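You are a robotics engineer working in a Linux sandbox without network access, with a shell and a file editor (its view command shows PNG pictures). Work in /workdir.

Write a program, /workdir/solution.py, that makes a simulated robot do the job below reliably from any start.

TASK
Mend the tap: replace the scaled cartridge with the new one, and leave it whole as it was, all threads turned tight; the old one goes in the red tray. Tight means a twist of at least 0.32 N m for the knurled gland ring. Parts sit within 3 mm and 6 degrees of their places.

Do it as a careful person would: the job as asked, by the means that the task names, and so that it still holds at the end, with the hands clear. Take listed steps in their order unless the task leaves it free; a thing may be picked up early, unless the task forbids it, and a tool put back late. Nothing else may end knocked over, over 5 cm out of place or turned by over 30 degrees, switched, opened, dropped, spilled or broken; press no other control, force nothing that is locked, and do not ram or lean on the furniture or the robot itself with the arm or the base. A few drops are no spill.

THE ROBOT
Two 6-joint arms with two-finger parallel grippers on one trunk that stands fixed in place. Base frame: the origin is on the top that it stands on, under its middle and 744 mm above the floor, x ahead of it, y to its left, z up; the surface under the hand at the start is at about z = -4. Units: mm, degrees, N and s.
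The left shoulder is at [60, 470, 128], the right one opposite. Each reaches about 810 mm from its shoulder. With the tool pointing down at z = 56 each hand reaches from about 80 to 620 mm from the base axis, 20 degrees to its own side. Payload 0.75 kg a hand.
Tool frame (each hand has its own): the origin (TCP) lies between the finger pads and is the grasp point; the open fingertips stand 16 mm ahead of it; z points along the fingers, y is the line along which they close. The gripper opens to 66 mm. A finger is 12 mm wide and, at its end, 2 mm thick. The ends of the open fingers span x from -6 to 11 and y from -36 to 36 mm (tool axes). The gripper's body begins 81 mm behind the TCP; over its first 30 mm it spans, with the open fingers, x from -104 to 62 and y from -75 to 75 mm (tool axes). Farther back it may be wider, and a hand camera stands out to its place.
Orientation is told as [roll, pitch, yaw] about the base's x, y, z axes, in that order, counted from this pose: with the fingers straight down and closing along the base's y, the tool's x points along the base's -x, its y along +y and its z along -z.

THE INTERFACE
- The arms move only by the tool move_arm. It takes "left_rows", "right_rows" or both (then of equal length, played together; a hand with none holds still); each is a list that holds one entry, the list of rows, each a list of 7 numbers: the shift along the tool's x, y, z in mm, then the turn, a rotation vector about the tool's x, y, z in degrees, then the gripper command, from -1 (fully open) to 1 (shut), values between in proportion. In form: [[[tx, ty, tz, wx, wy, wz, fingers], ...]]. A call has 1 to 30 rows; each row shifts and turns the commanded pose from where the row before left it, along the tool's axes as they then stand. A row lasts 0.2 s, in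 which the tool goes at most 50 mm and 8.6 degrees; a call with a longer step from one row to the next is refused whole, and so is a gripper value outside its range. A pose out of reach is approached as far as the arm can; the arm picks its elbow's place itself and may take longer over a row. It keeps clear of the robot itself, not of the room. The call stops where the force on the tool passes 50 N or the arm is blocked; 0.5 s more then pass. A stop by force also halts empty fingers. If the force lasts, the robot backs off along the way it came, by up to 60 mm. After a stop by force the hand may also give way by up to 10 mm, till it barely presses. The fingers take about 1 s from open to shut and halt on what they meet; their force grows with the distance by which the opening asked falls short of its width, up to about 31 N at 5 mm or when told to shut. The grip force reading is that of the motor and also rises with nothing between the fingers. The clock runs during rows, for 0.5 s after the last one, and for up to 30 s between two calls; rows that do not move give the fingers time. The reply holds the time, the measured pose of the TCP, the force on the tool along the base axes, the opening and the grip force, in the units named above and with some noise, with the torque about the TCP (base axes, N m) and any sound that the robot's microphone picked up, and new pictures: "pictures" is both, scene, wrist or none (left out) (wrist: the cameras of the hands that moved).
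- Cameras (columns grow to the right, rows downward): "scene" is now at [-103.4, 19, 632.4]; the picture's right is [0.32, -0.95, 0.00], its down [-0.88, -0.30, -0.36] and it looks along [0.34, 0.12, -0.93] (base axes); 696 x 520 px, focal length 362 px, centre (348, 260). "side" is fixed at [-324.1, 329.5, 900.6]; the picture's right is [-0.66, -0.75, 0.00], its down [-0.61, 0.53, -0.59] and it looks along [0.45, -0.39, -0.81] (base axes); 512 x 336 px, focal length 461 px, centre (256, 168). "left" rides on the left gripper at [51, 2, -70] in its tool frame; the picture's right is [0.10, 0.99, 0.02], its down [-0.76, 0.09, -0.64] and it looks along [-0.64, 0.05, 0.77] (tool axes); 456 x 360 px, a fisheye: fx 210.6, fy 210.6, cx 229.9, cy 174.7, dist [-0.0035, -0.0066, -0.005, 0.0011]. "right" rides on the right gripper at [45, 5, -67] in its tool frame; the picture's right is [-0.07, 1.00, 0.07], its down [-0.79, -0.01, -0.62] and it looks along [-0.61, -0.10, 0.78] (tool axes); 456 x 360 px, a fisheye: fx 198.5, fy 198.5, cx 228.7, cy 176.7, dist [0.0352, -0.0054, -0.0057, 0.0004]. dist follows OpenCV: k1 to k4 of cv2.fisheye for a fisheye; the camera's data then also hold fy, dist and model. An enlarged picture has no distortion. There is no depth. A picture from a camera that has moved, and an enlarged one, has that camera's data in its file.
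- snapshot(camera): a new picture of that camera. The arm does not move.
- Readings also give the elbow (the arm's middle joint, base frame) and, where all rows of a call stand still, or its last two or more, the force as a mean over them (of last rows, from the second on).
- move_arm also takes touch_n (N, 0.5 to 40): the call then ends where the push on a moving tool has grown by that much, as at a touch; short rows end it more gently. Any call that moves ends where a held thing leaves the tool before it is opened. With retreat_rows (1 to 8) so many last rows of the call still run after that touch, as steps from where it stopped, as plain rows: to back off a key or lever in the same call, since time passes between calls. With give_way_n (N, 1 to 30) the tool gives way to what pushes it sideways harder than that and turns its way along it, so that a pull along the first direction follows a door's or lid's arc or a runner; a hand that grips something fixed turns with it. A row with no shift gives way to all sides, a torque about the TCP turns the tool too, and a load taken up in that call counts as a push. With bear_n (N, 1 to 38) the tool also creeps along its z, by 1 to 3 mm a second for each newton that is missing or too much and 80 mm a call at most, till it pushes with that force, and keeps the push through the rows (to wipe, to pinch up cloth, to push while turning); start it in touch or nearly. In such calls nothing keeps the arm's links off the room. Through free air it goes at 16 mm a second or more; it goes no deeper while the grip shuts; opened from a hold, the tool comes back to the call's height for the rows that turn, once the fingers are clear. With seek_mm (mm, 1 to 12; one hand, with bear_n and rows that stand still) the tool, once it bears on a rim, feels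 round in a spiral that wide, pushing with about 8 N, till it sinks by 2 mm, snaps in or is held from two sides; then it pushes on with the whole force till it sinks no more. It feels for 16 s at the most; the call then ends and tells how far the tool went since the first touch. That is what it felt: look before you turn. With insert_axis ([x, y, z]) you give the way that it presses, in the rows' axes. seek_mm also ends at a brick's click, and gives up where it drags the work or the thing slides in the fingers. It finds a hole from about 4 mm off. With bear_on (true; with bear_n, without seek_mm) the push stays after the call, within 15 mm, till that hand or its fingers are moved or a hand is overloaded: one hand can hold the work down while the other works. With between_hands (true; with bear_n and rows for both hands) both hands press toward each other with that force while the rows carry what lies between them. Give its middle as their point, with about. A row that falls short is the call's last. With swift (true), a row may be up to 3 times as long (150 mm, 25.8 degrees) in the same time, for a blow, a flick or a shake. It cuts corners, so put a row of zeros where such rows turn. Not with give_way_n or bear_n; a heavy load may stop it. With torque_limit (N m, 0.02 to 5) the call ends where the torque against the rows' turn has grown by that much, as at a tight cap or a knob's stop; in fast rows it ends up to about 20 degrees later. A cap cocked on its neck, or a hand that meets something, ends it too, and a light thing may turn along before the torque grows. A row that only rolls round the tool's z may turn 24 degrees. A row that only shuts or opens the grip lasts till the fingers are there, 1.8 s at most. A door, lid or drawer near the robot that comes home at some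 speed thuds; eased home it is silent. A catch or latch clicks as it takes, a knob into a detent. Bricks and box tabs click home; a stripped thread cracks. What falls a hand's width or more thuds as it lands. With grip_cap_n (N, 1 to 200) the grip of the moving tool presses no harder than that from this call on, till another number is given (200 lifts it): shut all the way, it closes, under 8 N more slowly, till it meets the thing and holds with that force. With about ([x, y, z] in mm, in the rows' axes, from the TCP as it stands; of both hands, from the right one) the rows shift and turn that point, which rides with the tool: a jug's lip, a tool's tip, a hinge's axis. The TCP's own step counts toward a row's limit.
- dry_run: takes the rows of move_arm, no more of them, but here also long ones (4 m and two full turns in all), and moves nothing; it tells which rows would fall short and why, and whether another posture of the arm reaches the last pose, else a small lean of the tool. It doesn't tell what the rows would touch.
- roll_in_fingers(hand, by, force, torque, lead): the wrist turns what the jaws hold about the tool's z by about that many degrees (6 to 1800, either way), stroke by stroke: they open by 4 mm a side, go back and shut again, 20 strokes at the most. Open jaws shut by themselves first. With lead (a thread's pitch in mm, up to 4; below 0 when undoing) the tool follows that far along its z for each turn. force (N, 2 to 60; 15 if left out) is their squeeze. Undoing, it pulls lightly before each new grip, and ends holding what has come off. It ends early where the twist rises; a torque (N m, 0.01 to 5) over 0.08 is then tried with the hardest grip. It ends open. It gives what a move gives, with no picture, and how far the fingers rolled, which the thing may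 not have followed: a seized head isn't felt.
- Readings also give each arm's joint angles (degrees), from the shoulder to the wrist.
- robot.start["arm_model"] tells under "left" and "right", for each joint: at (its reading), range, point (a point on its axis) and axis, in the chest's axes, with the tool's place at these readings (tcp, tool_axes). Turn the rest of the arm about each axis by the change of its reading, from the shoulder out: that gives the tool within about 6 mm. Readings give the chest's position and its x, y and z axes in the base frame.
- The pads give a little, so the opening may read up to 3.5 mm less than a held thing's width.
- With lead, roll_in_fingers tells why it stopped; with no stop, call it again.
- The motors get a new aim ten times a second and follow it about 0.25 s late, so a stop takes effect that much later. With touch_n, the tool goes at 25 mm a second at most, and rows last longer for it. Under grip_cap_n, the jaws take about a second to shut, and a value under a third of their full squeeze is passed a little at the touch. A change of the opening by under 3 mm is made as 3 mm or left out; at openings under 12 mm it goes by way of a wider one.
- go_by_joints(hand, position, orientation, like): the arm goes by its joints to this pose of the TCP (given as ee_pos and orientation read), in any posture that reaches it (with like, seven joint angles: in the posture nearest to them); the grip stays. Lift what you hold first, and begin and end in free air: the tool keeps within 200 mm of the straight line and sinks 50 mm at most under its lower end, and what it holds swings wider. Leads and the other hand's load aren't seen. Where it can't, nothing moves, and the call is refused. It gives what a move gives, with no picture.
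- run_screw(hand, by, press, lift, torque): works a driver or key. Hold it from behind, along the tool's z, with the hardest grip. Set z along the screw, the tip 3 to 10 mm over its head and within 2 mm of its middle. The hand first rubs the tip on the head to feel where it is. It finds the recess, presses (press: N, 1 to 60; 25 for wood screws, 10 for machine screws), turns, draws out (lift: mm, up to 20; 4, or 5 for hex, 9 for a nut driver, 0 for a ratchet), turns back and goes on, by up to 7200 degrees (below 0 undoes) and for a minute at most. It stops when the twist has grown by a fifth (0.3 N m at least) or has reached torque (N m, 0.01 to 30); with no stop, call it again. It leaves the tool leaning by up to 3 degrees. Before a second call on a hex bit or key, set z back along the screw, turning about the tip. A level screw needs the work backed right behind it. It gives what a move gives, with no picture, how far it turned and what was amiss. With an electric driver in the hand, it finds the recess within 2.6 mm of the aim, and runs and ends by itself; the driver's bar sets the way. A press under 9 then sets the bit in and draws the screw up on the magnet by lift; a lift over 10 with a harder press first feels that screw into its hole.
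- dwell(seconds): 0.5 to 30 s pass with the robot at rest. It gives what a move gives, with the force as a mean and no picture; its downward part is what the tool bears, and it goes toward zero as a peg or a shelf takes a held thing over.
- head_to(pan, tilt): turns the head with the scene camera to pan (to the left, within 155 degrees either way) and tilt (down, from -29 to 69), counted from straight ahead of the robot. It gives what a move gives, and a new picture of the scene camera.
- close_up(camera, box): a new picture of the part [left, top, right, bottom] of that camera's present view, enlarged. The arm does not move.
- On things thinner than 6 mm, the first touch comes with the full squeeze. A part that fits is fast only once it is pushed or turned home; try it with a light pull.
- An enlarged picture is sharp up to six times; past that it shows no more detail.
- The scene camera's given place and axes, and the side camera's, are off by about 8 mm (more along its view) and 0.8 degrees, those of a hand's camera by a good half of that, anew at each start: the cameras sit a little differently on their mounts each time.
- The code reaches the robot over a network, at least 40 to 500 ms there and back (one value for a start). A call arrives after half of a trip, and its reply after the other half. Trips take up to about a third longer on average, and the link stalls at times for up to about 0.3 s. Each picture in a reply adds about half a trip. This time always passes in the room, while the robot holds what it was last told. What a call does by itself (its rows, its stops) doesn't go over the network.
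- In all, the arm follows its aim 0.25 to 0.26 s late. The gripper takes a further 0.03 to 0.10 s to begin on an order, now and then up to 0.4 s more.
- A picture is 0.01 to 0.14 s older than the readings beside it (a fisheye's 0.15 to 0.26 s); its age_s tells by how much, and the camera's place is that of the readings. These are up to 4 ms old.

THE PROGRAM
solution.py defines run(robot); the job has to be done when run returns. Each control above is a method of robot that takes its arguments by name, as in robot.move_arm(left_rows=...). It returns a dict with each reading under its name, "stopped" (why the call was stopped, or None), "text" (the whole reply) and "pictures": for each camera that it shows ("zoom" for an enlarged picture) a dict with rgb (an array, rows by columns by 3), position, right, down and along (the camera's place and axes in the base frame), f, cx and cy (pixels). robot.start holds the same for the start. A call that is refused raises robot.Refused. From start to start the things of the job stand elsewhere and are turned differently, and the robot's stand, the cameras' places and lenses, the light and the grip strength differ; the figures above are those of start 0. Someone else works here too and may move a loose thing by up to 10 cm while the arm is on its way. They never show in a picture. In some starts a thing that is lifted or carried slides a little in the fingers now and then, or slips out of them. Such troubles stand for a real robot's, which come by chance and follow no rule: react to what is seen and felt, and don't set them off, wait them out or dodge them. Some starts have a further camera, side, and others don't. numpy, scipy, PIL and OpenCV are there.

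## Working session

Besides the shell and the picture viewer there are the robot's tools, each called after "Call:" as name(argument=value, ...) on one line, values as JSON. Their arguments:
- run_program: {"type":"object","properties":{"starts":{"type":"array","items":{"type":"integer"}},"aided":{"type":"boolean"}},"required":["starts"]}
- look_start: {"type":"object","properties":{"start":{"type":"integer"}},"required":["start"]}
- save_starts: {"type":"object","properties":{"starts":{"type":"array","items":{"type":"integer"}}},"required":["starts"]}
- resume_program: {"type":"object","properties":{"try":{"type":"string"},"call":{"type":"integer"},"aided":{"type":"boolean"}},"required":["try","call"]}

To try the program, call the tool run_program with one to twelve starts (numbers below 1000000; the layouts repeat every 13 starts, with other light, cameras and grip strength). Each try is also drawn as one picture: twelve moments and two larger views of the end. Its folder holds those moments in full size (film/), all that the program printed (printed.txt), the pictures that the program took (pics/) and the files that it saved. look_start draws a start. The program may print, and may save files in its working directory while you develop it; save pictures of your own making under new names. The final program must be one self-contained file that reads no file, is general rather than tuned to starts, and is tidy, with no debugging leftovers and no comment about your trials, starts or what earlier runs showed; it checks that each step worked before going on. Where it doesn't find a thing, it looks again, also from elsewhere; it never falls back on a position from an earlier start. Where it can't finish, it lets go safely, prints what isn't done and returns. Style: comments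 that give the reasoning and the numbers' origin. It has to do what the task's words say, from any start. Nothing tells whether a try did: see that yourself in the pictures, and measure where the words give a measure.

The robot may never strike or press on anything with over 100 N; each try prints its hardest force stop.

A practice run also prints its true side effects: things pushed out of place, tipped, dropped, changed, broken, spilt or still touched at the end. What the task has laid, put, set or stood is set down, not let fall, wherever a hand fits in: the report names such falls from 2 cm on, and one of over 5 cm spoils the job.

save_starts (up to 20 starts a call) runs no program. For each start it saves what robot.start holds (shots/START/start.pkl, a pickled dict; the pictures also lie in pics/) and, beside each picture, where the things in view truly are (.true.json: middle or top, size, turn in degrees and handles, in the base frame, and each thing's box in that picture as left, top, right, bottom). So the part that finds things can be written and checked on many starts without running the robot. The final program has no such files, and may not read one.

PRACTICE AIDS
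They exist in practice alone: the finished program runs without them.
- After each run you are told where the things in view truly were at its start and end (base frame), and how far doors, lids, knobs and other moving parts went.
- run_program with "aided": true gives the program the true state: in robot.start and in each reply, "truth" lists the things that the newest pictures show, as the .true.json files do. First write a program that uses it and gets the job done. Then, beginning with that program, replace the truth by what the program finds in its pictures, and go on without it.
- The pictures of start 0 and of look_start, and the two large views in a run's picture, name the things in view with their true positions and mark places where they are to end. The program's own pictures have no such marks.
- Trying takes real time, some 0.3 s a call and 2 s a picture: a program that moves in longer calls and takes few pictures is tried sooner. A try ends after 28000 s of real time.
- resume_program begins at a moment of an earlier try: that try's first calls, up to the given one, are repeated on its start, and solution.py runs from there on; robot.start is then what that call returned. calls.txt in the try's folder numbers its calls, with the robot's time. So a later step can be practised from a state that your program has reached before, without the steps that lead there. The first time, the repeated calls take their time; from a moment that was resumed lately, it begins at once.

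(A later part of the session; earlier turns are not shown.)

```bash
cd /workdir && cat src/30_tapfit.py src/35_parts.py
```

```text
# ---------------------------------------------------------------- the tap as a gauge
# The tap's frame: origin on the table under the pillar, x along the spout.
# Sizes were measured in close-ups and hold for a knob 40 mm wide; the whole
# tap is some percent larger or smaller, and that scale is found each time.

BLOCK_X, BLOCK_Y, BLOCK_TOP = (-52.3, 118.9), (-52.3, 52.3), 25.5
LABEL_X, LABEL_Y = (33.3, 100.5), (26.5, 45.9)
KNOB_EDGE = (20.0, 136.3)  # radius and height of the seated knob's upper edge
RIM = (17.0, 97.0)  # and of the threaded mouth of the bore
FLANGE = 100.0  # the height of a seated cartridge's flange
PILLAR = np.vstack([circle(27, 25), circle(26, 106), circle(23, 143)])
SPOUT = np.array([[x, y, z] for x in (0, 98) for y in (-11, 11) for z in (46, 88)])

# Hue, its spread and least saturation, after balancing on the table's grey.
WOOD = (38, 24, 0.14)
BLUE = (218, 35, 0.4)
BRASS = (42, 25, 0.4)
VERDIGRIS = (120, 55, 0.06)
RED = (0, 19, 0.5)


def corners_of(xs, ys):
    return np.array([(xs[0], ys[0]), (xs[1], ys[0]), (xs[1], ys[1]), (xs[0], ys[1])])


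def tap_edges(eye, with_knob):
    """Points and directions of the edges across which wood ends or the knob begins."""
    edges = []
    block = corners_of(BLOCK_X, BLOCK_Y)
    for first, last in zip(block, np.roll(block, -1, 0)):
        outward = np.array([last[1] - first[1], first[0] - last[0]])
        height = 0 if (eye[:2] - first) @ outward > 0 else BLOCK_TOP  # is that side in view?
        edges.append(line_points([*first, height], [*last, height], 40))
    label = corners_of(LABEL_X, LABEL_Y)[::-1]
    for first, last in zip(label, np.roll(label, -1, 0)):
        edges.append(line_points([*first, BLOCK_TOP], [*last, BLOCK_TOP], int(length(last - first) / 3)))
    if with_knob:
        near = np.degrees(np.arccos(min(1, KNOB_EDGE[0] / length(eye[:2])))) + 10
        far_arc = bearing(eye) + np.linspace(near, 360 - near, 40)
        edges.append((circle(*KNOB_EDGE, far_arc), circle(1, 0, far_arc - 90)))
    return joined(edges)


def sight_tap(picture, frame, with_knob, reaches, hidden):
    """Fits the camera's pose to those of the tap's edges that nothing hides."""
    def edges_from(frame):
        points, tangents = tap_edges(frame[:3, 3], with_knob)
        pixels = picture.pixels(points, frame)
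        behind_tap = (sample(picture.covered([PILLAR, SPOUT], frame), pixels) > 0) & (points[:, 2] <= BLOCK_TOP)
        free = ~behind_tap & (sample(hidden, pixels) == 0)
        return points[free], tangents[free]

    warmth = picture.rgb[..., 0] - picture.rgb[..., 2]
    return fit_edges(picture, warmth, edges_from, frame, np.full(6, 20), reaches)


def aim_at_block(picture, frame):
    """Swings the camera's pose so that the block's outline covers most wood."""
    box = np.array([[*corner, z] for corner in corners_of(BLOCK_X, BLOCK_Y) for z in (0, BLOCK_TOP)])
    block = picture.covered([box], frame)[::4, ::4]
    border = cv2.dilate(block, np.ones((9, 9), np.uint8))
    template = (2.0 * block - border) * (1 - picture.covered([PILLAR, SPOUT], frame)[::4, ::4])
    reach = int(picture.f * 0.25 / 4)  # readings and mount are off by 12 degrees at the most
    wood = np.pad(picture.coloured(WOOD)[::4, ::4].astype(np.float32), reach)
    match = cv2.matchTemplate(wood, template.astype(np.float32), cv2.TM_CCORR)
    shift = 4.0 * (np.array(cv2.minMaxLoc(match)[3]) - reach)
    middle = picture.pixels(box.mean(0), frame) - picture.centre
    seen, expected = unit([*(middle + shift), picture.f]), unit([*middle, picture.f])
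    return frame @ pose(axes=turn(np.degrees(np.cross(seen, expected))))


def tap_guesses(picture, table):
    """Poses of the tap, best first: a blue blob with the block's wood round its foot."""
    wood = cv2.blur(picture.coloured(WOOD).astype(np.float32), (3, 3))
    x, y = grid(np.arange(-80, 148, 6), np.arange(-81, 82, 6)).T
    on_block = (x > BLOCK_X[0]) & (x < BLOCK_X[1]) & (abs(y) < BLOCK_Y[1])
    points = np.c_[x, y, np.full(len(x), BLOCK_TOP)]
    _, _, stats, middles = cv2.connectedComponentsWithStats(picture.coloured(BLUE).astype(np.uint8))
    guesses = []
    for middle in middles[1:][stats[1:, cv2.CC_STAT_AREA] > 60]:
        place = picture.on_level(middle, table + KNOB_EDGE[1] - 7)
        frames = [pose([*place[:2], table], turn(UP * yaw)) for yaw in range(0, 360, 3)]
        woods = [sample(wood, picture.pixels(carry(frame, points))) for frame in frames]
        scores = [seen[on_block].mean() - seen[~on_block].mean() for seen in woods]
        guesses.append((max(scores), frames[int(np.argmax(scores))]))
    return [frame for score, frame in sorted(guesses, key=lambda g: -g[0]) if score > 0.25]


# A finger's outline from the hand's camera, in the tool's frame with y counted
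# from the pad: its back, its end and its inner edge. Measured at several openings.
FINGER_EDGES = np.array([[(11.5, 8.8, 0), (8.1, 1.8, 16.5)], [(8.1, 0, 16.5), (-1.8, 0, 16.5)],
                         [(-1.8, 0, 16.5), (-8.2, 1.8, 0)]])
TIP, PAD = 16.5, 5.0  # how far the tips are ahead of the TCP, and of where the pads bear


def sight_fingers(picture, mount, width):
    """Fits the camera's pose on the hand to the black fingertips."""
    left = [line_points(*(edge + [0, width / 2, 0]), 15) for edge in FINGER_EDGES]
    edges = joined(left + [(points * [1, -1, 1], tangents * [-1, 1, -1]) for points, tangents in left])
    darkness = -np.minimum(picture.value, 0.9)
    shifts = grid(*[np.arange(-18, 19, 1.5)] * 2, np.arange(-21, 22, 3)) @ mount[:3, :3].T
    mount = shift_onto(picture, darkness, edges, mount, shifts, 6)
    return fit_edges(picture, darkness, lambda _: edges, mount, [9, 9, 9, 0.3, 0.3, 0.3], (10, 6, 4))


# ---------------------------------------------------------------- the loose parts

TOPPLED = 82.0  # the tilt of a cartridge that lies on its foot and its flange


class Part:
    """A turned part. Its frame has the origin under its middle and z along its axis.

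    `profile` gives radius and height from foot to top, `marks` the clear
    circles on its upper side, `seat` the height of its foot in the tap, and
    `hold` the radius and height at which the fingertips take it.
    """

    def __init__(self, name, colour, scale, profile, marks, seat, hold):
        self.name, self.colour = name, colour
        self.profile, self.marks = np.array(profile) * scale, np.array(marks) * scale
        self.radius, self.height = self.profile.max(0)
        self.seat, self.width, self.hold = seat * scale, 2 * hold[0] * scale, hold[1] * scale
        self.frame = None  # where it was last seen or left

    @property
    def pivot(self):
        """Where the pads bear on it; it can tilt about that."""
        return pose(UP * (self.hold + PAD))

    def by_stem(self):
        """The same cartridge, to be taken at its very top."""
        stem = copy.copy(self)
        stem.width, stem.hold = 2 * self.profile[-1, 0], self.height - 2 * PAD
        return stem

    def tilted(self, frame, angle):
        return frame @ self.pivot @ pose(axes=turn([0, angle, 0])) @ inverse(self.pivot)

    def rests_at(self, place):
        """Its frames when at rest there: it stands, or, if it is tall, may have toppled any way."""
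        yaws = range(0, 360, 15) if self.height > 2 * self.radius else ()
        return [pose(place)] + [pose(place + UP * self.radius, turn(UP * yaw) @ turn([0, TOPPLED, 0]))
                                @ pose(-UP * self.height / 2) for yaw in yaws]

    def lies(self):
        return self.frame[2, 2] < 0.5

    def patches(self, picture):
        """The mask of what could be this part. Chrome has no colour, but the ring's hole is dark."""
        mask = picture.coloured(self.colour) if self.colour else picture.value < 0.5
        if self.colour not in (BLUE, BRASS):
            mask &= ndimage.maximum_filter(picture.saturation, 5) < 0.4
        return ndimage.binary_closing(mask, iterations=2).astype(np.uint8)

    def solids(self):
        return [np.vstack([circle(*rim, np.arange(0, 360, 6)) for rim in rims])
                for rims in zip(self.profile, self.profile[1:])]

    def edges(self, picture, frame, hidden):
        """Its outline and its marks, but for what the mask `hidden` covers."""
        eye = frame[:3, 3]

        def rim(radius, height):
            angles = np.arange(0, 360, 75 / radius)  # a point every 1.3 mm
            return circle(radius, height, angles), circle(np.sign(eye[2] - height), 0, angles + 90)

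        edges = [rim(*size) for size in self.profile]
        for (radius, low), (upper, high) in zip(self.profile, self.profile[1:]):
            if radius == upper < length(eye[:2]) and high - low > 5:
                side = np.degrees(np.arccos(radius / length(eye[:2])))
                left, right = circle(radius, 0, bearing(eye) + np.array([-side, side]))
                edges += [line_points(right + UP * low, right + UP * high, 10),
                          line_points(left + UP * high, left + UP * low, 10)]
        solids = self.solids()

        def outside(edge, mask, gap):
            pixels, normals = edge_normals(picture, *edge, frame)
            free = sample(mask, pixels + gap * normals) == 0
            return edge[0][free], edge[1][free]

        edges = [outside(joined(edges), picture.covered(solids, frame), 1.5)]
        for radius, height in self.marks:
            if unit(eye - UP * height)[2] > 0.5:
                above = [solid for solid in solids if solid[:, 2].mean() > height + 2]
                edges.append(outside(rim(radius, height), picture.covered(above, frame), 0))
        return outside(joined(edges), hidden, 0)


def parts_at(scale):
    """The knob, the ring and the old and the new cartridge, as measured in close-ups."""
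    cartridge = dict(profile=[(11.9, 1.1), (11.9, 28.9), (15.2, 28.9), (15.2, 31.5),
                              (9.6, 31.5), (9.6, 46), (3.6, 46), (3.6, 61.6)],
                     marks=[(3.6, 61.6), (9.6, 46)], seat=68.5, hold=(9.4, 35))
    return (Part("the knob", BLUE, scale,
                 profile=[(19.7, 0), (19.7, 15), (20, 15), (20, 19.7), (16.1, 23.8), (8.4, 24.3)],
                 marks=[(8.5, 23.8)], seat=116.5, hold=(19.5, 3)),
            Part("the gland ring", None, scale, profile=[(22.8, 0), (22.8, 14.2), (21.3, 16)],
                 marks=[(10.2, 16), (22.8, 14.2)], seat=89, hold=(23, 2.5)),
            Part("the old cartridge", VERDIGRIS, scale, **cartridge),
            Part("the new cartridge", BRASS, scale, **cartridge))


def finger_solids(width):
    """Both fingers in the tool's frame, out to where they leave the camera's view."""
    back, _, inner = FINGER_EDGES
    left = np.array([back[1], inner[0], 4 * back[0] - 3 * back[1], 4 * inner[1] - 3 * inner[0],
                     (4 * back[0] - 3 * back[1]) * [1, 0, 1]]) + [0, width / 2, 0]
    return [left, left * [1, -1, 1]]
```

```bash
cd /workdir && cat src/40_arm.py src/50_survey.py
```

```text
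# ---------------------------------------------------------------- an arm

JOINTS = [0, 1, 3, 4, 5, 6]  # the third of the seven readings is no joint
OPENING, UPPER_ARM = 66.0, 300.0
HARDEST = 45.0  # N as read; the robot stops itself at 50
STIFFNESS = np.array([0.75, 4.6, 4.0, 0.18, 0.65, 0.18])  # N m per degree that a motor trails


class Arm:
    """Moves one hand to true poses.

    The true joint angles are the motors' plus `offsets`, which the survey
    finds. Friction lets each motor trail its command by up to a degree; these
    lags are learnt for both directions and added to the commands.
    """

    def __init__(self, robot, side):
        self.robot, self.side = robot, side
        model, chest = robot.start["arm_model"][side], np.array(robot.start["chest position"])
        # The left arm's readings are mirrored; counted this way, both arms are alike.
        self.signs = np.array([-1, 1, 1, -1, 1, -1]) if side == "left" else np.ones(6)
        self.at = np.array(model["at"])[JOINTS] * self.signs
        self.ranges = np.array(model["range"])[JOINTS]
        self.points = np.array(model["point"])[JOINTS] + chest
        self.axes = unit(np.array(model["axis"])[JOINTS]) * self.signs[:, None]
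        self.tool_at = pose(model["tcp"] + chest,
                            Rotation.from_matrix(np.array(model["tool_axes"]).T).as_matrix())
        self.shoulder = self.points[1]
        self.offsets = np.zeros(6)
        self.sag = np.array([0, -0.9, 0, 0, -0.2, 0])
        self.friction = np.array([0.1, 0.85, 0.4, 0.14, 0.25, 0.25])
        self.grip, self.last_sound = -1.0, ""
        self.note(robot.start)
        self.command = self.read
        self.lens = robot.start["pictures"][side]
        self.told_mount = inverse(self.read) @ told_frame(self.lens)
        self.mount = self.told_mount

    def chain(self, angles):
        """The tool's pose at these joint angles, and its change per degree of each."""
        frame, points, axes = np.eye(4), [], []
        for point, axis, angle in zip(self.points, self.axes, angles - self.at):
            points.append(carry(frame, point))
            axes.append(frame[:3, :3] @ axis)
            spin = turn(axis * angle)
            frame = frame @ pose(point - spin @ point, spin)
        tool = frame @ self.tool_at
        return tool, np.hstack([np.radians(np.cross(axes, tool[:3, 3] - points)), axes]).T

    def solve(self, goal, angles):
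        """Joint angles near `angles` that give the pose, or None."""
        for _ in range(40):
            tool, rates = self.chain(angles)
            miss = np.r_[goal[:3, 3] - tool[:3, 3], turn_vector(goal @ inverse(tool))]
            if abs(miss).max() < 1e-3:
                return angles
            step = np.linalg.lstsq(rates, miss, rcond=1e-4)[0]
            angles = angles + step * min(1, 25 / abs(step).max())
        return None

    def motors_for(self, goal, near):
        angles = self.solve(goal, near + self.offsets)
        if angles is None:
            raise Trouble(f"the {self.side} hand cannot reach {goal[:3, 3].round()}")
        return angles - self.offsets

    @property
    def tool(self):
        return self.chain(self.motors + self.offsets)[0]

    def note(self, reply):
        def reading(name):
            return np.array(reply[f"{self.side}_{name}"], float)

        axes = Rotation.from_euler("xyz", reading("orientation"), degrees=True).as_matrix()
        self.read = pose(reading("ee_pos"), axes @ FINGERS_DOWN)
        told = reading("joint angles")[JOINTS] * self.signs
        solved = self.solve(self.read, told)  # the pose is read more finely than the angles
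        self.motors = told if solved is None else solved
        self.force, self.torque = reading("force"), reading("ft_torque")
        self.width, self.squeeze = float(reading("gripper_width")), float(reading("grasp_force"))
        self.stopped, self.text = reply["stopped"], reply["text"]
        self.last_sound = "".join(line for line in self.text.splitlines() if "heard" in line) or self.last_sound

    def rows(self, commands):
        steps = [inverse(last) @ command for last, command in zip([self.command, *commands], commands)]
        return {f"{self.side}_rows": [[[*s[:3, 3].tolist(), *turn_vector(s).tolist(), self.grip] for s in steps]]}

    def send(self, commands, **options):
        """Runs through commanded poses, one to a row, till a call is stopped."""
        for first in range(0, len(commands), 30):
            batch = commands[first:first + 30]
            self.note(self.robot.move_arm(**self.rows(batch), **options))
            self.command = batch[-1]
            if self.stopped:
                self.command = self.read
                if "torque_limit" in options and "torque" in self.stopped:
                    return
                raise (Overload if "passed its limit" in self.stopped else Trouble)(self.stopped)
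            if "out of reach" in self.text:
                self.by_joints(self.read, self.motors)
                raise Trouble(f"the {self.side} arm fell short")

    def drive(self, postures, load=None, **options):
        """Runs through motor angles, one posture to a row, leading each joint by its lag.

        `load` is the upward force in N that the tool is to exert; it is given,
        be it 0, whenever the tool touches something.
        """
        extra = self.chain(postures[-1])[1][2] * np.degrees(1e-3) * (load or 0) / STIFFNESS
        ways, commands = np.zeros(6), []
        for last, posture in zip([self.motors, *postures], postures):
            ways = np.clip(ways + (posture - last) / 0.2, -1, 1)
            commands.append(self.chain(posture + self.sag + ways * self.friction + extra)[0])
        # Under a heavy load the last command lies more than one row away.
        self.send(steps_to(self.command, commands[0], 45, 8)[:-1] + commands + commands[-1:], **options)
        if load is None and not self.stopped:
            short = np.clip(postures[-1] - self.motors, -1, 1)
            self.sag = self.sag + 0.25 * short
            self.friction = np.maximum(self.friction + 0.12 * short * ways, 0)

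    def line(self, goal, step=25.0, **options):
        """Goes straight to a true pose, `step` mm to a row at the most."""
        postures = [self.motors]
        for tool in steps_to(self.tool, goal, step, 6):
            postures.append(self.motors_for(tool, postures[-1]))
        self.drive(postures[1:], **options)

    def posture_for(self, goal):
        """Motor angles for a true pose, with the elbow up and clear of the joints' ends; or None."""
        heading = bearing(carry(goal, [0, 0, -200]) - self.shoulder)  # of the wrist
        roll = wrapped(heading + 90 - bearing(goal[:3, 1]))
        angles = self.solve(goal, np.array([heading, 10, 100, 0, 70, roll]))
        if angles is None:
            return None
        motors = wrapped(angles - self.offsets)
        inside = (motors > self.ranges[:, 0] + 5).all() and (motors < self.ranges[:, 1] - 5).all()
        # A straight elbow cannot be steered, and the room may end just beyond the left arm's stand.
        outboard = UPPER_ARM * np.sin(np.radians(motors[:2])).prod() * (self.side == "left")
        return motors if inside and motors[2] > 32 and outboard < 125 else None

    def swing(self, posture):
        """Goes to a posture by turning all joints evenly, in rows of up to 30 mm and 7 degrees."""
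        postures = [self.motors]
        for end in self.route(posture):
            start = postures[-1]
            tools = [self.chain(angles)[0] for angles in np.linspace(start, end, 9)]
            steps = [inverse(first) @ last for first, last in zip(tools, tools[1:])]
            count = int(8 * max(max(length(s[:3, 3]) / 30, length(turn_vector(s)) / 7) for s in steps)) + 1
            shares = np.r_[0.3, np.arange(1, count), count - 0.3, count] / count  # eased at both ends
            postures += [start + share * (end - start) for share in shares]
        self.drive(postures[1:])

    def can_run(self, postures):
        """Asks the robot whether it would keep clear of itself on the way through these postures."""
        tools = [self.chain(angles)[0] for last, posture in zip([self.motors, *postures], postures)
                 for angles in np.linspace(last, posture, int(abs(posture - last).max() / 40) + 2)[1:]]
        return "fall short" not in self.robot.dry_run(**self.rows(tools))["text"]

    def route(self, posture):
        """The postures on the way to another. The arm turns where it is drawn in, short of the leaflet."""
        inner, outer = sorted([self.motors, posture],
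                              key=lambda angles: length(self.chain(angles)[0][:2, 3] - self.shoulder[:2]))
        return [np.r_[outer[0], inner[1:]], posture] if abs(outer[0] - inner[0]) > 30 else [posture]

    def settle(self, goal, within):
        """Corrects the tool's place till it is `within` so many mm along its axes.

        Each move scatters by about 0.8 mm, so the bounds widen from try to try.
        """
        for ease in np.linspace(1, 2.5, 12):
            if length(carry(inverse(goal), self.tool[:3, 3]) / within) < ease:
                return
            if self.force[2] > 22:  # friction alone reads up to 15 N
                raise Trouble(f"the {self.side} hand has landed on something")
            self.line(goal, 3.0)

    def come_down(self, goal, within):
        """Goes down to a pose. The first aim is high, since a long move may end 6 mm too low."""
        self.line(raised(goal, 6), 8)
        self.settle(goal, within)

    def rock(self, shift):
        """Rocks the tool to and fro, which lets a tight fit creep under a steady push or pull."""
        self.send([pose(shift * way) @ self.command for way in [1, 1, -1, -1] * 2 + [0]])

    def roll_to(self, angle, pace, **options):
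        """Turns the wrist alone, `pace` degrees to a row at the most."""
        way = angle - self.motors[5]
        rolls = np.linspace(0, way, int(abs(way) / pace) + 2)[1:]
        self.send([self.command @ pose(axes=turn(UP * roll)) for roll in rolls], **options)

    def push(self, goal, most, step=1.5):
        """Works the tool up or down to a pose with up to `most` N, or till a snap; gives the way left."""
        way = np.sign(goal[2, 3] - self.tool[2, 3])
        force = 0.0
        with contextlib.suppress(Overload):
            for _ in range(80):
                before = self.tool[2, 3]
                left = (goal[2, 3] - before) * way
                if left < 0.4 or force > most or length(self.force) > HARDEST or "snap" in self.text:
                    break
                self.line(raised(goal, -way * max(left - step, 0)), 2.0, load=way * force)
                gained = (self.tool[2, 3] - before) * way
                force = max(0.0, force + min(3.0, 3.0 * (0.7 * step - gained)))
        return (goal[2, 3] - self.tool[2, 3]) * way

    def by_joints(self, goal, posture):
        """Goes to a pose as the motors read it; afterwards the commanded pose is known."""
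        angles = Rotation.from_matrix(goal[:3, :3] @ FINGERS_DOWN).as_euler("xyz", degrees=True)
        self.note(self.robot.go_by_joints(hand=self.side, position=goal[:3, 3].tolist(),
                                          orientation=angles.tolist(), like=np.insert(posture * self.signs, 2, 0).tolist()))
        self.command = self.read if self.stopped else goal

    def fingers(self, opening, **options):
        self.grip = float(np.clip(1 - 2 * opening / OPENING, -1, 1))
        self.send([self.command] * 2, **options)


# ---------------------------------------------------------------- the survey

class Survey:
    """Finds together where the tap is and how the arms and the cameras are off.

    The tap is screwed down, so each picture of its block gives a camera's true
    pose. Joint offsets and a camera's seat on its bracket explain these poses
    to about 0.3 mm and 0.1 degrees.
    """

    # How far each unknown may be off: the tap's x, y, z, yaw and scale (%); a
    # camera's shift and turn in its own axes; an arm's joint offsets.
    SPREADS = {"tap": [50, 50, 7, 30, 3], "scene": [7, 7, 15, 0.7, 0.7, 0.7],
               "left": [5, 5, 9, 0.4, 0.4, 0.4, 0.8, 0.8, 0.8, 3, 2, 2],
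               "right": [5, 5, 9, 0.4, 0.4, 0.4, 0.8, 0.8, 0.8, 3, 2, 2]}

    def __init__(self, robot, arms):
        self.robot, self.arms = robot, arms
        self.first_guess = self.tap = pose(UP * -4.0)  # the table is at about -4
        self.scale, self.scene_seat = 1.0, np.eye(4)
        self.spreads = np.concatenate(list(self.SPREADS.values()))
        self.unknowns = np.zeros(len(self.spreads))
        self.sightings = []
        self.head = robot.start["pictures"]["scene"]

    @property
    def table(self):
        return self.tap[2, 3]

    def on_tap(self, points):
        return carry(self.tap, np.asarray(points, float) * self.scale)

    def from_tap(self, frame):
        """A pose in the frame and at the scale of the tap's model."""
        out = inverse(self.tap) @ frame
        out[:3, 3] /= self.scale
        return out

    def adopt(self, unknowns):
        self.unknowns = unknowns
        tap, scene, left, right = np.split(unknowns, [5, 11, 23])
        self.tap = self.first_guess @ pose(tap[:3], turn(UP * tap[3]))
        self.scale = 1 + tap[4] / 100
        self.scene_seat = nudge(scene)
        for arm, own in ((self.arms["left"], left), (self.arms["right"], right)):
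            arm.mount, arm.offsets = arm.told_mount @ nudge(own[:6]), own[6:]

    def camera(self, name, state=None):
        """A camera's true pose, now or in an earlier state of the head or the motors."""
        if name == "scene":
            return (told_frame(self.head) if state is None else state) @ self.scene_seat
        arm = self.arms[name]
        return arm.chain((arm.motors if state is None else state) + arm.offsets)[0] @ arm.mount

    def misses(self, unknowns):
        self.adopt(unknowns)
        out = [unknowns / self.spreads]
        for name, state, seen, weight in self.sightings:
            expected = self.arms[name].mount if state is None else self.from_tap(self.camera(name, state))
            off = expected @ inverse(seen)
            out.append(weight @ np.r_[off[:3, 3], turn_vector(off)])
        return np.concatenate(out)

    def add(self, name, state, fit, doubt):
        """Takes in a fit of edges, if it is good; `doubt` is what the model leaves over."""
        seen, information, share = fit
        if share < 0.7:
            return False
        spread = np.linalg.inv(information) + np.diag(np.repeat(doubt, 3)) ** 2
        self.sightings.append((name, state, seen, np.linalg.cholesky(np.linalg.inv(spread)).T))
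        self.adopt(least_squares(self.misses, self.unknowns, x_scale=self.spreads,
                                 loss="soft_l1", f_scale=3, max_nfev=20, ftol=1e-4).x)
        return True

    def overview(self, pan):
        self.head = self.robot.head_to(pan=pan, tilt=68)["pictures"]["scene"]
        return Picture(self.head, self.camera("scene"))

    def close_up(self, name, points):
        """An enlarged picture that takes in these points."""
        frame = self.camera(name)
        seen = carry(inverse(frame), points)
        flat = np.clip(seen[:, :2] / np.maximum(seen[:, 2:], 1), -1.3, 1.3)
        window = np.array([flat.min(0), flat.max(0)])
        lens = self.head if name == "scene" else self.arms[name].lens
        box = window
        if name != "scene":
            # The robot shows what spans the box's corners once the fisheye's
            # bend (radius = angle, near enough) is taken out.
            box = np.arctan(window)
            for _ in range(12):
                corners = corners_of(*box.T)
                corners = unit(corners) * np.tan(np.minimum(length(corners), 1.3))[:, None]
                box = box + 0.25 * (window - [corners.min(0), corners.max(0)]).clip(-0.3, 0.3)
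        size = np.array(lens["rgb"].shape[1::-1])
        box = box * lens["f"] + [lens["cx"], lens["cy"]]
        low = np.clip(box[0], 0, size - 24)
        high = np.clip(box[1], low + 24, size)
        data = self.robot.close_up(camera=name, box=[int(v) for v in (*low, *high)])["pictures"]["zoom"]
        return Picture(data, frame)

    def sight(self, name, with_knob=False, rough=False):
        """Looks at the block and, if its edges fit, adds what that tells."""
        margin = 35 if rough else 10
        outline = [[x, y, z] for x in (BLOCK_X[0] - margin, BLOCK_X[1] + margin)
                   for y in (BLOCK_Y[0] - margin, BLOCK_Y[1] + margin) for z in (0, BLOCK_TOP)]
        picture = self.close_up(name, self.on_tap(np.vstack([outline, PILLAR]) if with_knob else outline))
        guess = self.from_tap(picture.frame)
        if rough:
            guess = aim_at_block(picture, guess)
        reaches = (30, 20, 12, 6, 3) if rough else (12, 6, 3)
        state = told_frame(self.head) if name == "scene" else self.arms[name].motors
        return self.add(name, state, sight_tap(picture, guess, with_knob, reaches, picture.black()), [0.25, 0.1])

    def find_tap(self):
        """Begins the survey with the head's camera, which turns aside for another look if need be."""
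        self.sightings = []
        for pan in (0, -30, 30):
            for guess in tap_guesses(self.overview(pan), self.table):
                for yaw in (0, 10, -10):
                    self.first_guess = guess @ pose(axes=turn(UP * yaw))
                    self.adopt(np.zeros(len(self.spreads)))
                    if self.sight("scene", with_knob=True, rough=True):
                        if pan:
                            self.overview(0)
                        return
        raise Trouble("the tap is nowhere to be seen")

    def sight_fingers(self, arm, share):
        picture = self.close_up(arm.side, carry(arm.tool, grid([-20, 25], [-42, 42], [0, 30])))
        fit = sight_fingers(picture, arm.mount, arm.width)
        return fit[2] > share and self.add(arm.side, None, fit, [0.2, 2])
```

```bash
cd /workdir && cat src/60_hands.py
```

```text
# ---------------------------------------------------------------- seeing and handling parts

TRAVEL = 185.0  # the TCP's height over the table at which whatever it holds clears the tap
ROLLS = sorted(range(-160, 161, 10), key=abs)  # of the wrist, in order of preference
LEANS = (0, 10, -10, 20, -20, 30)
# The undersides of the gripper's body and of its camera.
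BODY = np.vstack([grid(np.linspace(-104, 62, 12), np.linspace(-75, 75, 11), [-81]),
                  grid([35, 57, 80], [-25, 0, 25], [-55])])
PLAY = 22.0  # by how much the fingers are wider than a part as they come down round it
GRASP = [0.9, 1.8, 1.3]  # how far the tool may be off as the fingers shut; they centre it along y
# How far a fit may shift and turn a part, in its own axes.
STANDING = [3, 3, 0.5, 0.2, 0.2, 0.01]
LYING = [0.5, 3, 3, 6, 0.2, 0.01]
IN_TAP = [0.1, 0.1, 1, 0.1, 0.1, 0.01]
IN_HAND = [0.3, 0.2, 1, 0.3, 1, 0.01]


def grip_on(part, lean):
    """The part's pose in the tool's frame when it is taken as planned.

    The pads' middle lies 2.5 mm off the wrist's axis. The ring has to be on
    that axis to be turned.
    """
    aside = 0 if "ring" in part.name else 2.5
    return pose([aside, 0, TIP - PAD]) @ inverse(tool_down(part.pivot[:3, 3], 0, lean))


class Hands:
    """Both arms, of which one works at a time while the other rests."""

    def __init__(self, robot):
        self.arms = {side: Arm(robot, side) for side in ("left", "right")}
        self.survey = Survey(robot, self.arms)
        self.arm = self.arms["right"]
        self.held = self.grip = None  # the part in the working hand, and its pose there

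    # Places

    def seat(self, part):
        return self.survey.tap[:3, 3] + UP * part.seat

    def height(self):
        """How far the held part is over its seat."""
        return (self.arm.tool @ self.grip)[2, 3] - self.seat(self.held)[2]

    def at_tap(self, frame):
        return length(frame[:2, 3] - self.survey.tap[:2, 3]) < 20

    def on_block(self, place):
        x, y, _ = self.survey.from_tap(pose(place))[:3, 3]
        return BLOCK_X[0] < x < BLOCK_X[1] and BLOCK_Y[0] < y < BLOCK_Y[1]

    def nearest_arm(self, place):
        return min(self.arms.values(), key=lambda arm: length(place - arm.shoulder))

    def other_arm(self, arm):
        return self.arms["left" if arm.side == "right" else "right"]

    # Seeing

    def hand_in(self, picture, with_load=False):
        """The mask of the working hand's fingers in a picture of its own camera."""
        solids = finger_solids(self.arm.width)
        if with_load:
            solids += [carry(self.grip, solid) for solid in self.held.solids()]
        mask = picture.covered([carry(self.arm.tool, solid) for solid in solids])
        return cv2.dilate(mask, np.ones((13, 13), np.uint8))

    def fit(self, part, frames, shifts, spreads=None, camera=None):
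        """Looks at a part that should be at one of `frames`, likeliest first, but for one of `shifts`.

        Gives its true pose and the share of its edges that fit: 0.5 to 0.95
        for the part, and up to 0.3 for other things.
        """
        reach = part.radius + 4
        box = grid([-reach, reach], [-reach, reach], [-4, part.height + 4])
        room = [carry(frame, box) + shift for frame in frames for shift in grid(*zip(shifts.min(0), shifts.max(0)))]
        picture = self.survey.close_up(camera or self.arm.side, np.vstack(room))
        hidden = self.hand_in(picture) * (camera != "scene")

        def edges(seen):
            points, tangents = part.edges(picture, part.pivot @ seen, hidden)
            points = points - part.pivot[:3, 3]
            on_tap = carry(inverse(self.survey.tap) @ picture.frame @ inverse(seen), points) / self.survey.scale
            free = (length(on_tap[:, :2]) > RIM[0]) | (on_tap[:, 2] > RIM[1] + 6)  # the thread's edges mislead
            return points[free], tangents[free]

        best = frames[0], -1.0
        for frame in frames:
            seen = inverse(frame @ part.pivot) @ picture.frame
            seen = shift_onto(picture, picture.rgb, edges(seen), seen, shifts @ frame[:3, :3], 4)
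            freedom = spreads or (STANDING if frame[2, 2] > 0.5 else LYING)
            seen, _, share = fit_edges(picture, picture.rgb, edges, seen, freedom, (10, 7, 5))
            if share > best[1] + 0.07:
                best = picture.frame @ inverse(part.pivot @ seen), share
            if share > 0.75:
                break
        return best

    def see_loose(self, part, slack, camera=None, frames=None):
        """Finds a part on the table or the block, up to `slack` mm from its frame or from one of `frames`."""
        steps, frames = np.linspace(-slack, slack, 31), frames or [part.frame]
        seen, share = self.fit(part, frames, grid(steps, steps, [0]), camera=camera)
        if share < 0.5:
            raise Trouble(f"{part.name} is not where it was")
        # Its height and tilt are known better than they are seen.
        part.frame = max(frames, key=lambda frame: frame[:3, 2] @ seen[:3, 2])
        if part.lies():
            part.frame = pose(axes=turn(UP * (bearing(seen[:3, 2]) - bearing(part.frame[:3, 2])))) @ part.frame
        part.frame = pose(((seen - part.frame) @ part.pivot)[:3, 3] * [1, 1, 0]) @ part.frame

    def see_in_tap(self, part):
        """How far a part is over its seat, or None if it is not made out there."""
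        steps = np.arange(-1, 1.1, 0.5)
        frame, share = self.fit(part, [pose(self.seat(part))], grid(steps, steps, np.arange(-1, 24)), IN_TAP)
        return max(frame[2, 3] - self.seat(part)[2], 0) if share > 0.45 else None

    def still_held(self):
        """The pads give, so that the opening reads about 1 mm less than the part's width."""
        return abs(self.arm.width + 1 - self.held.width) < 3

    def see_held(self):
        """Finds how the held part sits in the fingers, since it may have slid."""
        if not self.still_held():
            raise Trouble(f"{self.held.name} has left the fingers")
        part = self.held
        frames = [part.tilted(self.arm.tool @ self.grip, tilt) for tilt in sorted(range(-16, 17, 4), key=abs)]
        shifts = grid(np.arange(-3, 3.1, 0.5), [0], np.arange(-8, 5, 0.5)) @ frames[0][:3, :3].T
        frame, share = self.fit(part, frames, shifts, IN_HAND)
        if share > 0.5:
            self.grip = inverse(self.arm.tool) @ frame

    def table_view(self, lookout=None):
        """A picture of the table: from the head with both arms out of the way, or from a hand."""
        if lookout is None:
            self.rest(self.arm)
            return self.survey.close_up("scene", grid([-120, 340], [-430, 430], [self.survey.table]))
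        self.use(lookout)
        side = np.sign(lookout.shoulder[1])
        lookout.swing(lookout.posture_for(tool_down([110, side * 180, 260], -side * 80, 10)))
        return self.survey.close_up(lookout.side, grid([-80, 300], [-side * 40, side * 400], [self.survey.table]))

    def find(self, part):
        """Whether a part stands on the table or the block. Looks first where it was left."""
        last = self.survey.tap if part.frame is None else part.frame
        block, middle_height = BLOCK_TOP * self.survey.scale, min(part.height - 3, 20)
        for lookout in (None, self.arm, self.other_arm(self.arm)):
            picture = self.table_view(lookout)
            places = [last[:3, 3]]
            _, _, stats, middles = cv2.connectedComponentsWithStats(part.patches(picture))
            for middle, area in zip(middles[1:], stats[1:, cv2.CC_STAT_AREA]):
                high, low = (picture.on_level(middle, self.survey.table + z + middle_height) for z in (block, 0))
                place = (high if self.on_block(high) else low) - UP * middle_height
                radius = np.sqrt(area / np.pi) * carry(inverse(picture.frame), place)[2] / picture.f
                if 0.25 < radius / part.radius < 1.8 and place[0] < 340 and abs(place[1]) < 420:
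                    places.append(place)
            places = [place for place in places if not self.at_tap(pose(place))]
            for place in sorted(places, key=lambda place: length(place - last[:3, 3]))[:6]:
                with contextlib.suppress(Trouble):
                    self.see_loose(part, 15, lookout.side if lookout else "scene", part.rests_at(place))
                    return True
        part.frame = None
        return False

    def free_spots(self, arms, reach):
        """Places on the bare table within `reach` of these arms' shoulders, the roomiest first."""
        picture = self.table_view()
        xs, ys = np.arange(-120, 320, 2), np.arange(-400, 400, 2)
        cells = grid(xs, ys, [self.survey.table])
        pixels = picture.pixels(cells).reshape(len(xs), len(ys), 2)
        # Soft shadows stay under this steepness; the edges of things pass it.
        steepness = ndimage.gaussian_gradient_magnitude(np.log(sample(picture.rgb, pixels).mean(2) + 0.05), 1)
        bare = (steepness < 0.035) & (sample(picture.grey().astype(np.uint8), pixels) > 0) & picture.shows(pixels)
        room = 2 * ndimage.distance_transform_edt(np.pad(bare, 1))[1:-1, 1:-1].ravel()
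        from_tap = length(cells - self.survey.tap[:3, 3])
        from_shoulders = np.array([length((cells - arm.shoulder)[:, :2]) for arm in arms])
        ahead = np.maximum(cells[:, 0] - self.survey.tap[0, 3], 0)  # toward the leaflet
        scores = np.minimum(room, 65) - 0.03 * from_tap - 0.25 * ahead
        scores[(room < 42) | (from_tap < 125) | (from_shoulders.min(0) < 190) | (from_shoulders.max(0) > reach)] = 0
        spots = []
        while scores.max() > 0 and len(spots) < 6:
            spots.append(cells[scores.argmax()])
            scores[length(cells - spots[-1]) < 30] = 0
        return spots

    def see_tray(self):
        """The middle of the red tray's floor, and whether something is in the tray."""
        self.rest(self.arm)
        for pan in (0, 40, -40):
            picture = self.survey.overview(pan)
            red = picture.coloured(RED)
            outlines, _ = cv2.findContours(red.astype(np.uint8), cv2.RETR_EXTERNAL, cv2.CHAIN_APPROX_SIMPLE)
            hulls = [cv2.convexHull(outline) for outline in outlines if cv2.contourArea(outline) > 1200]
            if hulls:
                break
        else:
            raise Trouble("the red tray is nowhere to be seen")
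        tray = cv2.fillConvexPoly(np.zeros(red.shape, np.uint8), max(hulls, key=cv2.contourArea), 1)
        # Its walls are 30 mm high and its floor 4 mm thick; a cartridge covers 200 pixels or more.
        middle = picture.on_level(np.argwhere(tray)[:, ::-1], self.survey.table + 18).mean(0)
        filled = (ndimage.binary_erosion(tray, iterations=3) & (picture.saturation < 0.35)).sum() > 60
        if pan:
            self.survey.overview(0)
        return np.array([*middle[:2], self.survey.table + 4]), filled

    def check_ground(self, place, colour):
        """Makes sure that the ground under the held part is as it was when the hand set out."""
        disc = place + np.vstack([circle(radius, 0, np.arange(0, 360, 5)) for radius in (0, 12, 24, 36)])
        picture = self.survey.close_up(self.arm.side, place + circle(60, 0))
        pixels = picture.pixels(disc)
        free = picture.shows(pixels) & (sample(self.hand_in(picture, True), pixels) == 0)
        ground = picture.coloured(colour) if colour else picture.grey()
        if (free & (sample(ground.astype(np.uint8), pixels) == 0)).sum() > 0.12 * len(disc):
            raise Trouble(f"the place for {self.held.name} has changed")

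    # Moving

    def use(self, arm):
        if arm is not self.arm:
            self.rest(self.arm)
        self.arm = arm

    def rise(self):
        way = self.survey.table + TRAVEL - self.arm.tool[2, 3]
        if way > 12:
            self.arm.line(raised(self.arm.tool, way), 12)

    def rest(self, arm):
        """Parks an arm high and ahead of its shoulder, where it hides nothing."""
        side = np.sign(arm.shoulder[1])
        goal = tool_down([276, side * 391, 330], -side * 20)
        if length(goal[:3, 3] - arm.tool[:3, 3]) > 30:
            self.rise()
            arm.swing(arm.posture_for(goal))

    def clears_tap(self, tool, opening):
        """Whether the hand keeps 5 mm or more off the pillar and the spout."""
        points = [(BODY, 38, 142)]
        if not self.at_tap(tool):
            fingers = [np.linspace(*ends, 20) for solid in finger_solids(opening)
                       for ends in itertools.combinations(solid, 2)]
            points.append((np.vstack(fingers), 29, 132))
        for part, radius, top in points:
            x, y, z = carry(inverse(self.survey.tap) @ tool, part).T / self.survey.scale
            if (((np.hypot(x, y) < radius) & (z < top)) | ((abs(x - 50) < 54) & (abs(y) < 16) & (z < 93))).any():
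                return False
        return True

    def overreach(self, tool):
        """How far the hand's body reaches beyond the block, where the leaflet may stand, leaning back."""
        x, _, z = carry(tool, BODY).T
        return (x - 0.4 * (z - self.survey.table)).max() - self.survey.tap[0, 3] - BLOCK_Y[1] - 20

    def way_over(self, part, places, grips, rolls=ROLLS):
        """The first place and grip with which the working hand can have a part upright, or None.

        Gives the part's frame, the grip and the posture at travelling height.
        """
        arm = self.arm
        for place, grip in ((place, grip) for place in places for grip in grips):
            frames = [pose(place, turn(UP * (bearing(place - arm.shoulder) - roll))) for roll in rolls]
            for frame in sorted(frames, key=lambda frame: max(self.overreach(frame @ inverse(grip)) // 10, -1)):
                tool = frame @ inverse(grip)
                if self.clears_tap(tool, min(part.width + PLAY, OPENING)):
                    way = self.survey.table + TRAVEL - tool[2, 3]
                    postures = [arm.posture_for(raised(tool, way * share)) for share in (1, 0.5, -0.05)]
                    if all(p is not None for p in postures) and arm.can_run(arm.route(postures[0]) + postures[1:]):
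                        return frame, grip, postures[0]
        return None

    def go_over(self, part, places, grips, rolls=ROLLS):
        way = self.way_over(part, places, grips, rolls)
        if way is None:
            raise Trouble(f"the {self.arm.side} hand finds no way for {part.name}")
        frame, grip, posture = way
        self.arm.swing(posture)
        return frame, grip

    # Handling

    def close_on(self, part, grip):
        self.arm.fingers(0)
        off = carry(inverse(self.arm.tool @ grip), part.frame[:3, 3])
        self.held, self.grip = part, grip @ pose(off * [1, 0, 1])
        if not self.still_held():
            raise Trouble(f"the fingers missed {part.name}")

    def let_go(self, gap=14):
        """Takes the strain off the arm, lest it spring, and opens the fingers."""
        part, self.held = self.held, None
        self.arm.line(self.arm.tool, load=0)
        self.arm.fingers(part.width + gap)

    def grasp_in_tap(self, part, rolls=ROLLS):
        """Takes hold of a part in the tap; gives the tool's pose for the part at its seat."""
        self.use(self.nearest_arm(self.seat(part)))
        self.arm.fingers(OPENING)
        frame, grip = self.go_over(part, [self.seat(part)], [grip_on(part, 0)], rolls)
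        self.survey.sight(self.arm.side)
        frame[:3, 3] = self.seat(part)
        part.frame = raised(frame, self.see_in_tap(part) or 0)
        self.arm.come_down(part.frame @ inverse(grip), GRASP)
        self.close_on(part, grip)
        return frame @ inverse(self.grip)

    def tips_at(self, part, height):
        """The upright tool's pose over a part in the tap, with the fingertips that high over the table."""
        return pose(self.survey.tap[:3, 3] + UP * (height - part.hold), part.frame[:3, :3]) @ inverse(grip_on(part, 0))

    def press_flange(self, most):
        """Eases the grip on a cartridge and presses on its flange; gives how far that is over its seat."""
        goal = self.tips_at(self.held, FLANGE * self.survey.scale + 1)  # the tips touch 1 mm ahead of their outline
        self.let_go(3)
        height = self.arm.push(goal, most, 2.5)
        self.arm.line(self.arm.tool, load=0)
        return height

    def feel_in(self, seated, height):
        """Lowers the held part lightly to `height` over its seat, and wiggles it if it lands on an edge."""
        for way in (*seated[:3, :2].T, None):
            if self.height() < height or self.arm.push(raised(seated, height), 6) < 7:
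                return
            if way is None:
                raise Trouble(f"{self.held.name} does not find its way in")
            self.arm.rock(way * 6)

    def lift_off(self, seated, height):
        """Draws the held part straight up till it is `height` over its seat, and then clear."""
        if self.height() < height and self.arm.push(raised(seated, height), 30, 2.5) > 3:
            raise Trouble(f"{self.held.name} does not come off")
        self.rise()
        self.see_held()

    def reach_for(self, part, grip, play):
        """Brings the fingers, `play` wider than a loose part, down round it, looking at it anew on the way."""
        arm = self.arm
        for height, slack in ((80 - part.hold * (not part.lies()), 12), (32, 5)):
            arm.line(raised(part.frame @ inverse(grip), height), 15)
            self.see_loose(part, slack)
        arm.fingers(part.width + play)
        arm.come_down(part.frame @ inverse(grip), GRASP)
        self.see_loose(part, 4)

    def pick_up(self, part, leans):
        """Takes a part that stands at its frame."""
        self.arm.fingers(OPENING)
        part.frame, grip = self.go_over(part, [part.frame[:3, 3]], [grip_on(part, lean) for lean in leans])
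        self.reach_for(part, grip, PLAY)
        self.close_on(part, grip)
        self.arm.line(raised(self.arm.tool, 12), 4)
        self.see_held()
        self.rise()

    def lower_to(self, frame):
        """Stands the held part, which is just over that frame, on the ground there."""
        self.see_held()
        goal = frame @ inverse(self.grip)
        self.arm.line(raised(goal, 5), 5)
        if self.arm.push(raised(goal, -9), 5) < 0.5:
            raise Trouble(f"there is nothing under {self.held.name}")
        self.held.frame = frame
        self.let_go()
        self.rise()

    def set_down(self, places, colour=None):
        """Stands the held part at the first of these places that the hand can get to."""
        frame, _ = self.go_over(self.held, places, [self.grip])
        if not self.on_block(frame[:3, 3]):
            self.check_ground(frame[:3, 3], colour)
        self.arm.line(raised(frame @ inverse(self.grip), 20), 15)
        self.lower_to(frame)

    def stand_up(self, part):
        """Lifts a toppled cartridge by its stem, which it holds so lightly that the body swings under it."""
        stem = part.by_stem()
        place = (stem.frame @ stem.pivot)[:3, 3] - stem.pivot[:3, 3]  # as if it hung there already
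        self.use(self.nearest_arm(place))
        arm = self.arm
        arm.fingers(OPENING)
        rolls = wrapped(bearing(place - arm.shoulder) - bearing(stem.frame[:3, 2]) + np.array([0, 180]))
        upright, grip = self.go_over(stem, [place], [grip_on(stem, lean) for lean in LEANS], rolls)
        self.reach_for(stem, grip @ inverse(upright) @ stem.frame, 8)
        upright[:3, 3] = carry(stem.frame, UP * stem.height / 2) - UP * stem.radius - 8 * stem.frame[:3, 2] * [1, 1, 0]
        try:
            arm.fingers(0, grip_cap_n=1)
            arm.fingers(0, grip_cap_n=1)
            for g in steps_to(arm.tool, raised(upright @ inverse(grip), 7), 12, 9):
                arm.line(g, 3, load=0, grip_cap_n=1)
        finally:
            arm.fingers(0, grip_cap_n=200)
        # Friction leaves it about 10 degrees short of upright.
        self.held, self.grip = stem, stem.tilted(grip, 10 * np.sign(upright[:3, 0] @ stem.frame[:3, 2]))
        self.lower_to(upright)
        part.frame = upright

    def meeting_places(self):
        """Where both hands reach: that is little more than the middle line, where the block usually is."""
        for side in (-38, 38):
            spots = self.survey.on_tap(grid(range(60, 101, 10), [side], [BLOCK_TOP]))
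            yield from sorted(spots[abs(spots[:, 1]) < 70], key=lambda spot: abs(spot[1]))
        yield from self.free_spots(self.arms.values(), 530)

    def fetch(self, part, arm, leans=LEANS):
        """Gets a loose or held part into that hand; the other one passes it on if need be."""
        if not self.held:
            if part.lies():
                self.stand_up(part)
            self.use(arm)
            if not self.way_over(part, [part.frame[:3, 3]], [grip_on(part, lean) for lean in leans]):
                self.use(self.other_arm(arm))
            self.pick_up(part, leans)
        if self.arm is not arm:
            self.set_down(self.meeting_places())
            self.use(arm)
            self.pick_up(part, leans)

    def offer(self, height, rolls=ROLLS):
        """Brings the held part onto the tap's axis, `height` over its seat; gives the tool's pose at the seat."""
        frame, _ = self.go_over(self.held, [self.seat(self.held)], [self.grip], rolls)
        self.survey.sight(self.arm.side)
        self.see_held()
        frame[:3, 3] = self.seat(self.held)
        self.held.frame, over = frame, raised(frame, height * self.survey.scale)
        self.arm.line(raised(over @ inverse(self.grip), 7), 8)
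        self.see_held()
        self.arm.settle(over @ inverse(self.grip), [0.6, 0.6, 2])
        return frame @ inverse(self.grip)
```

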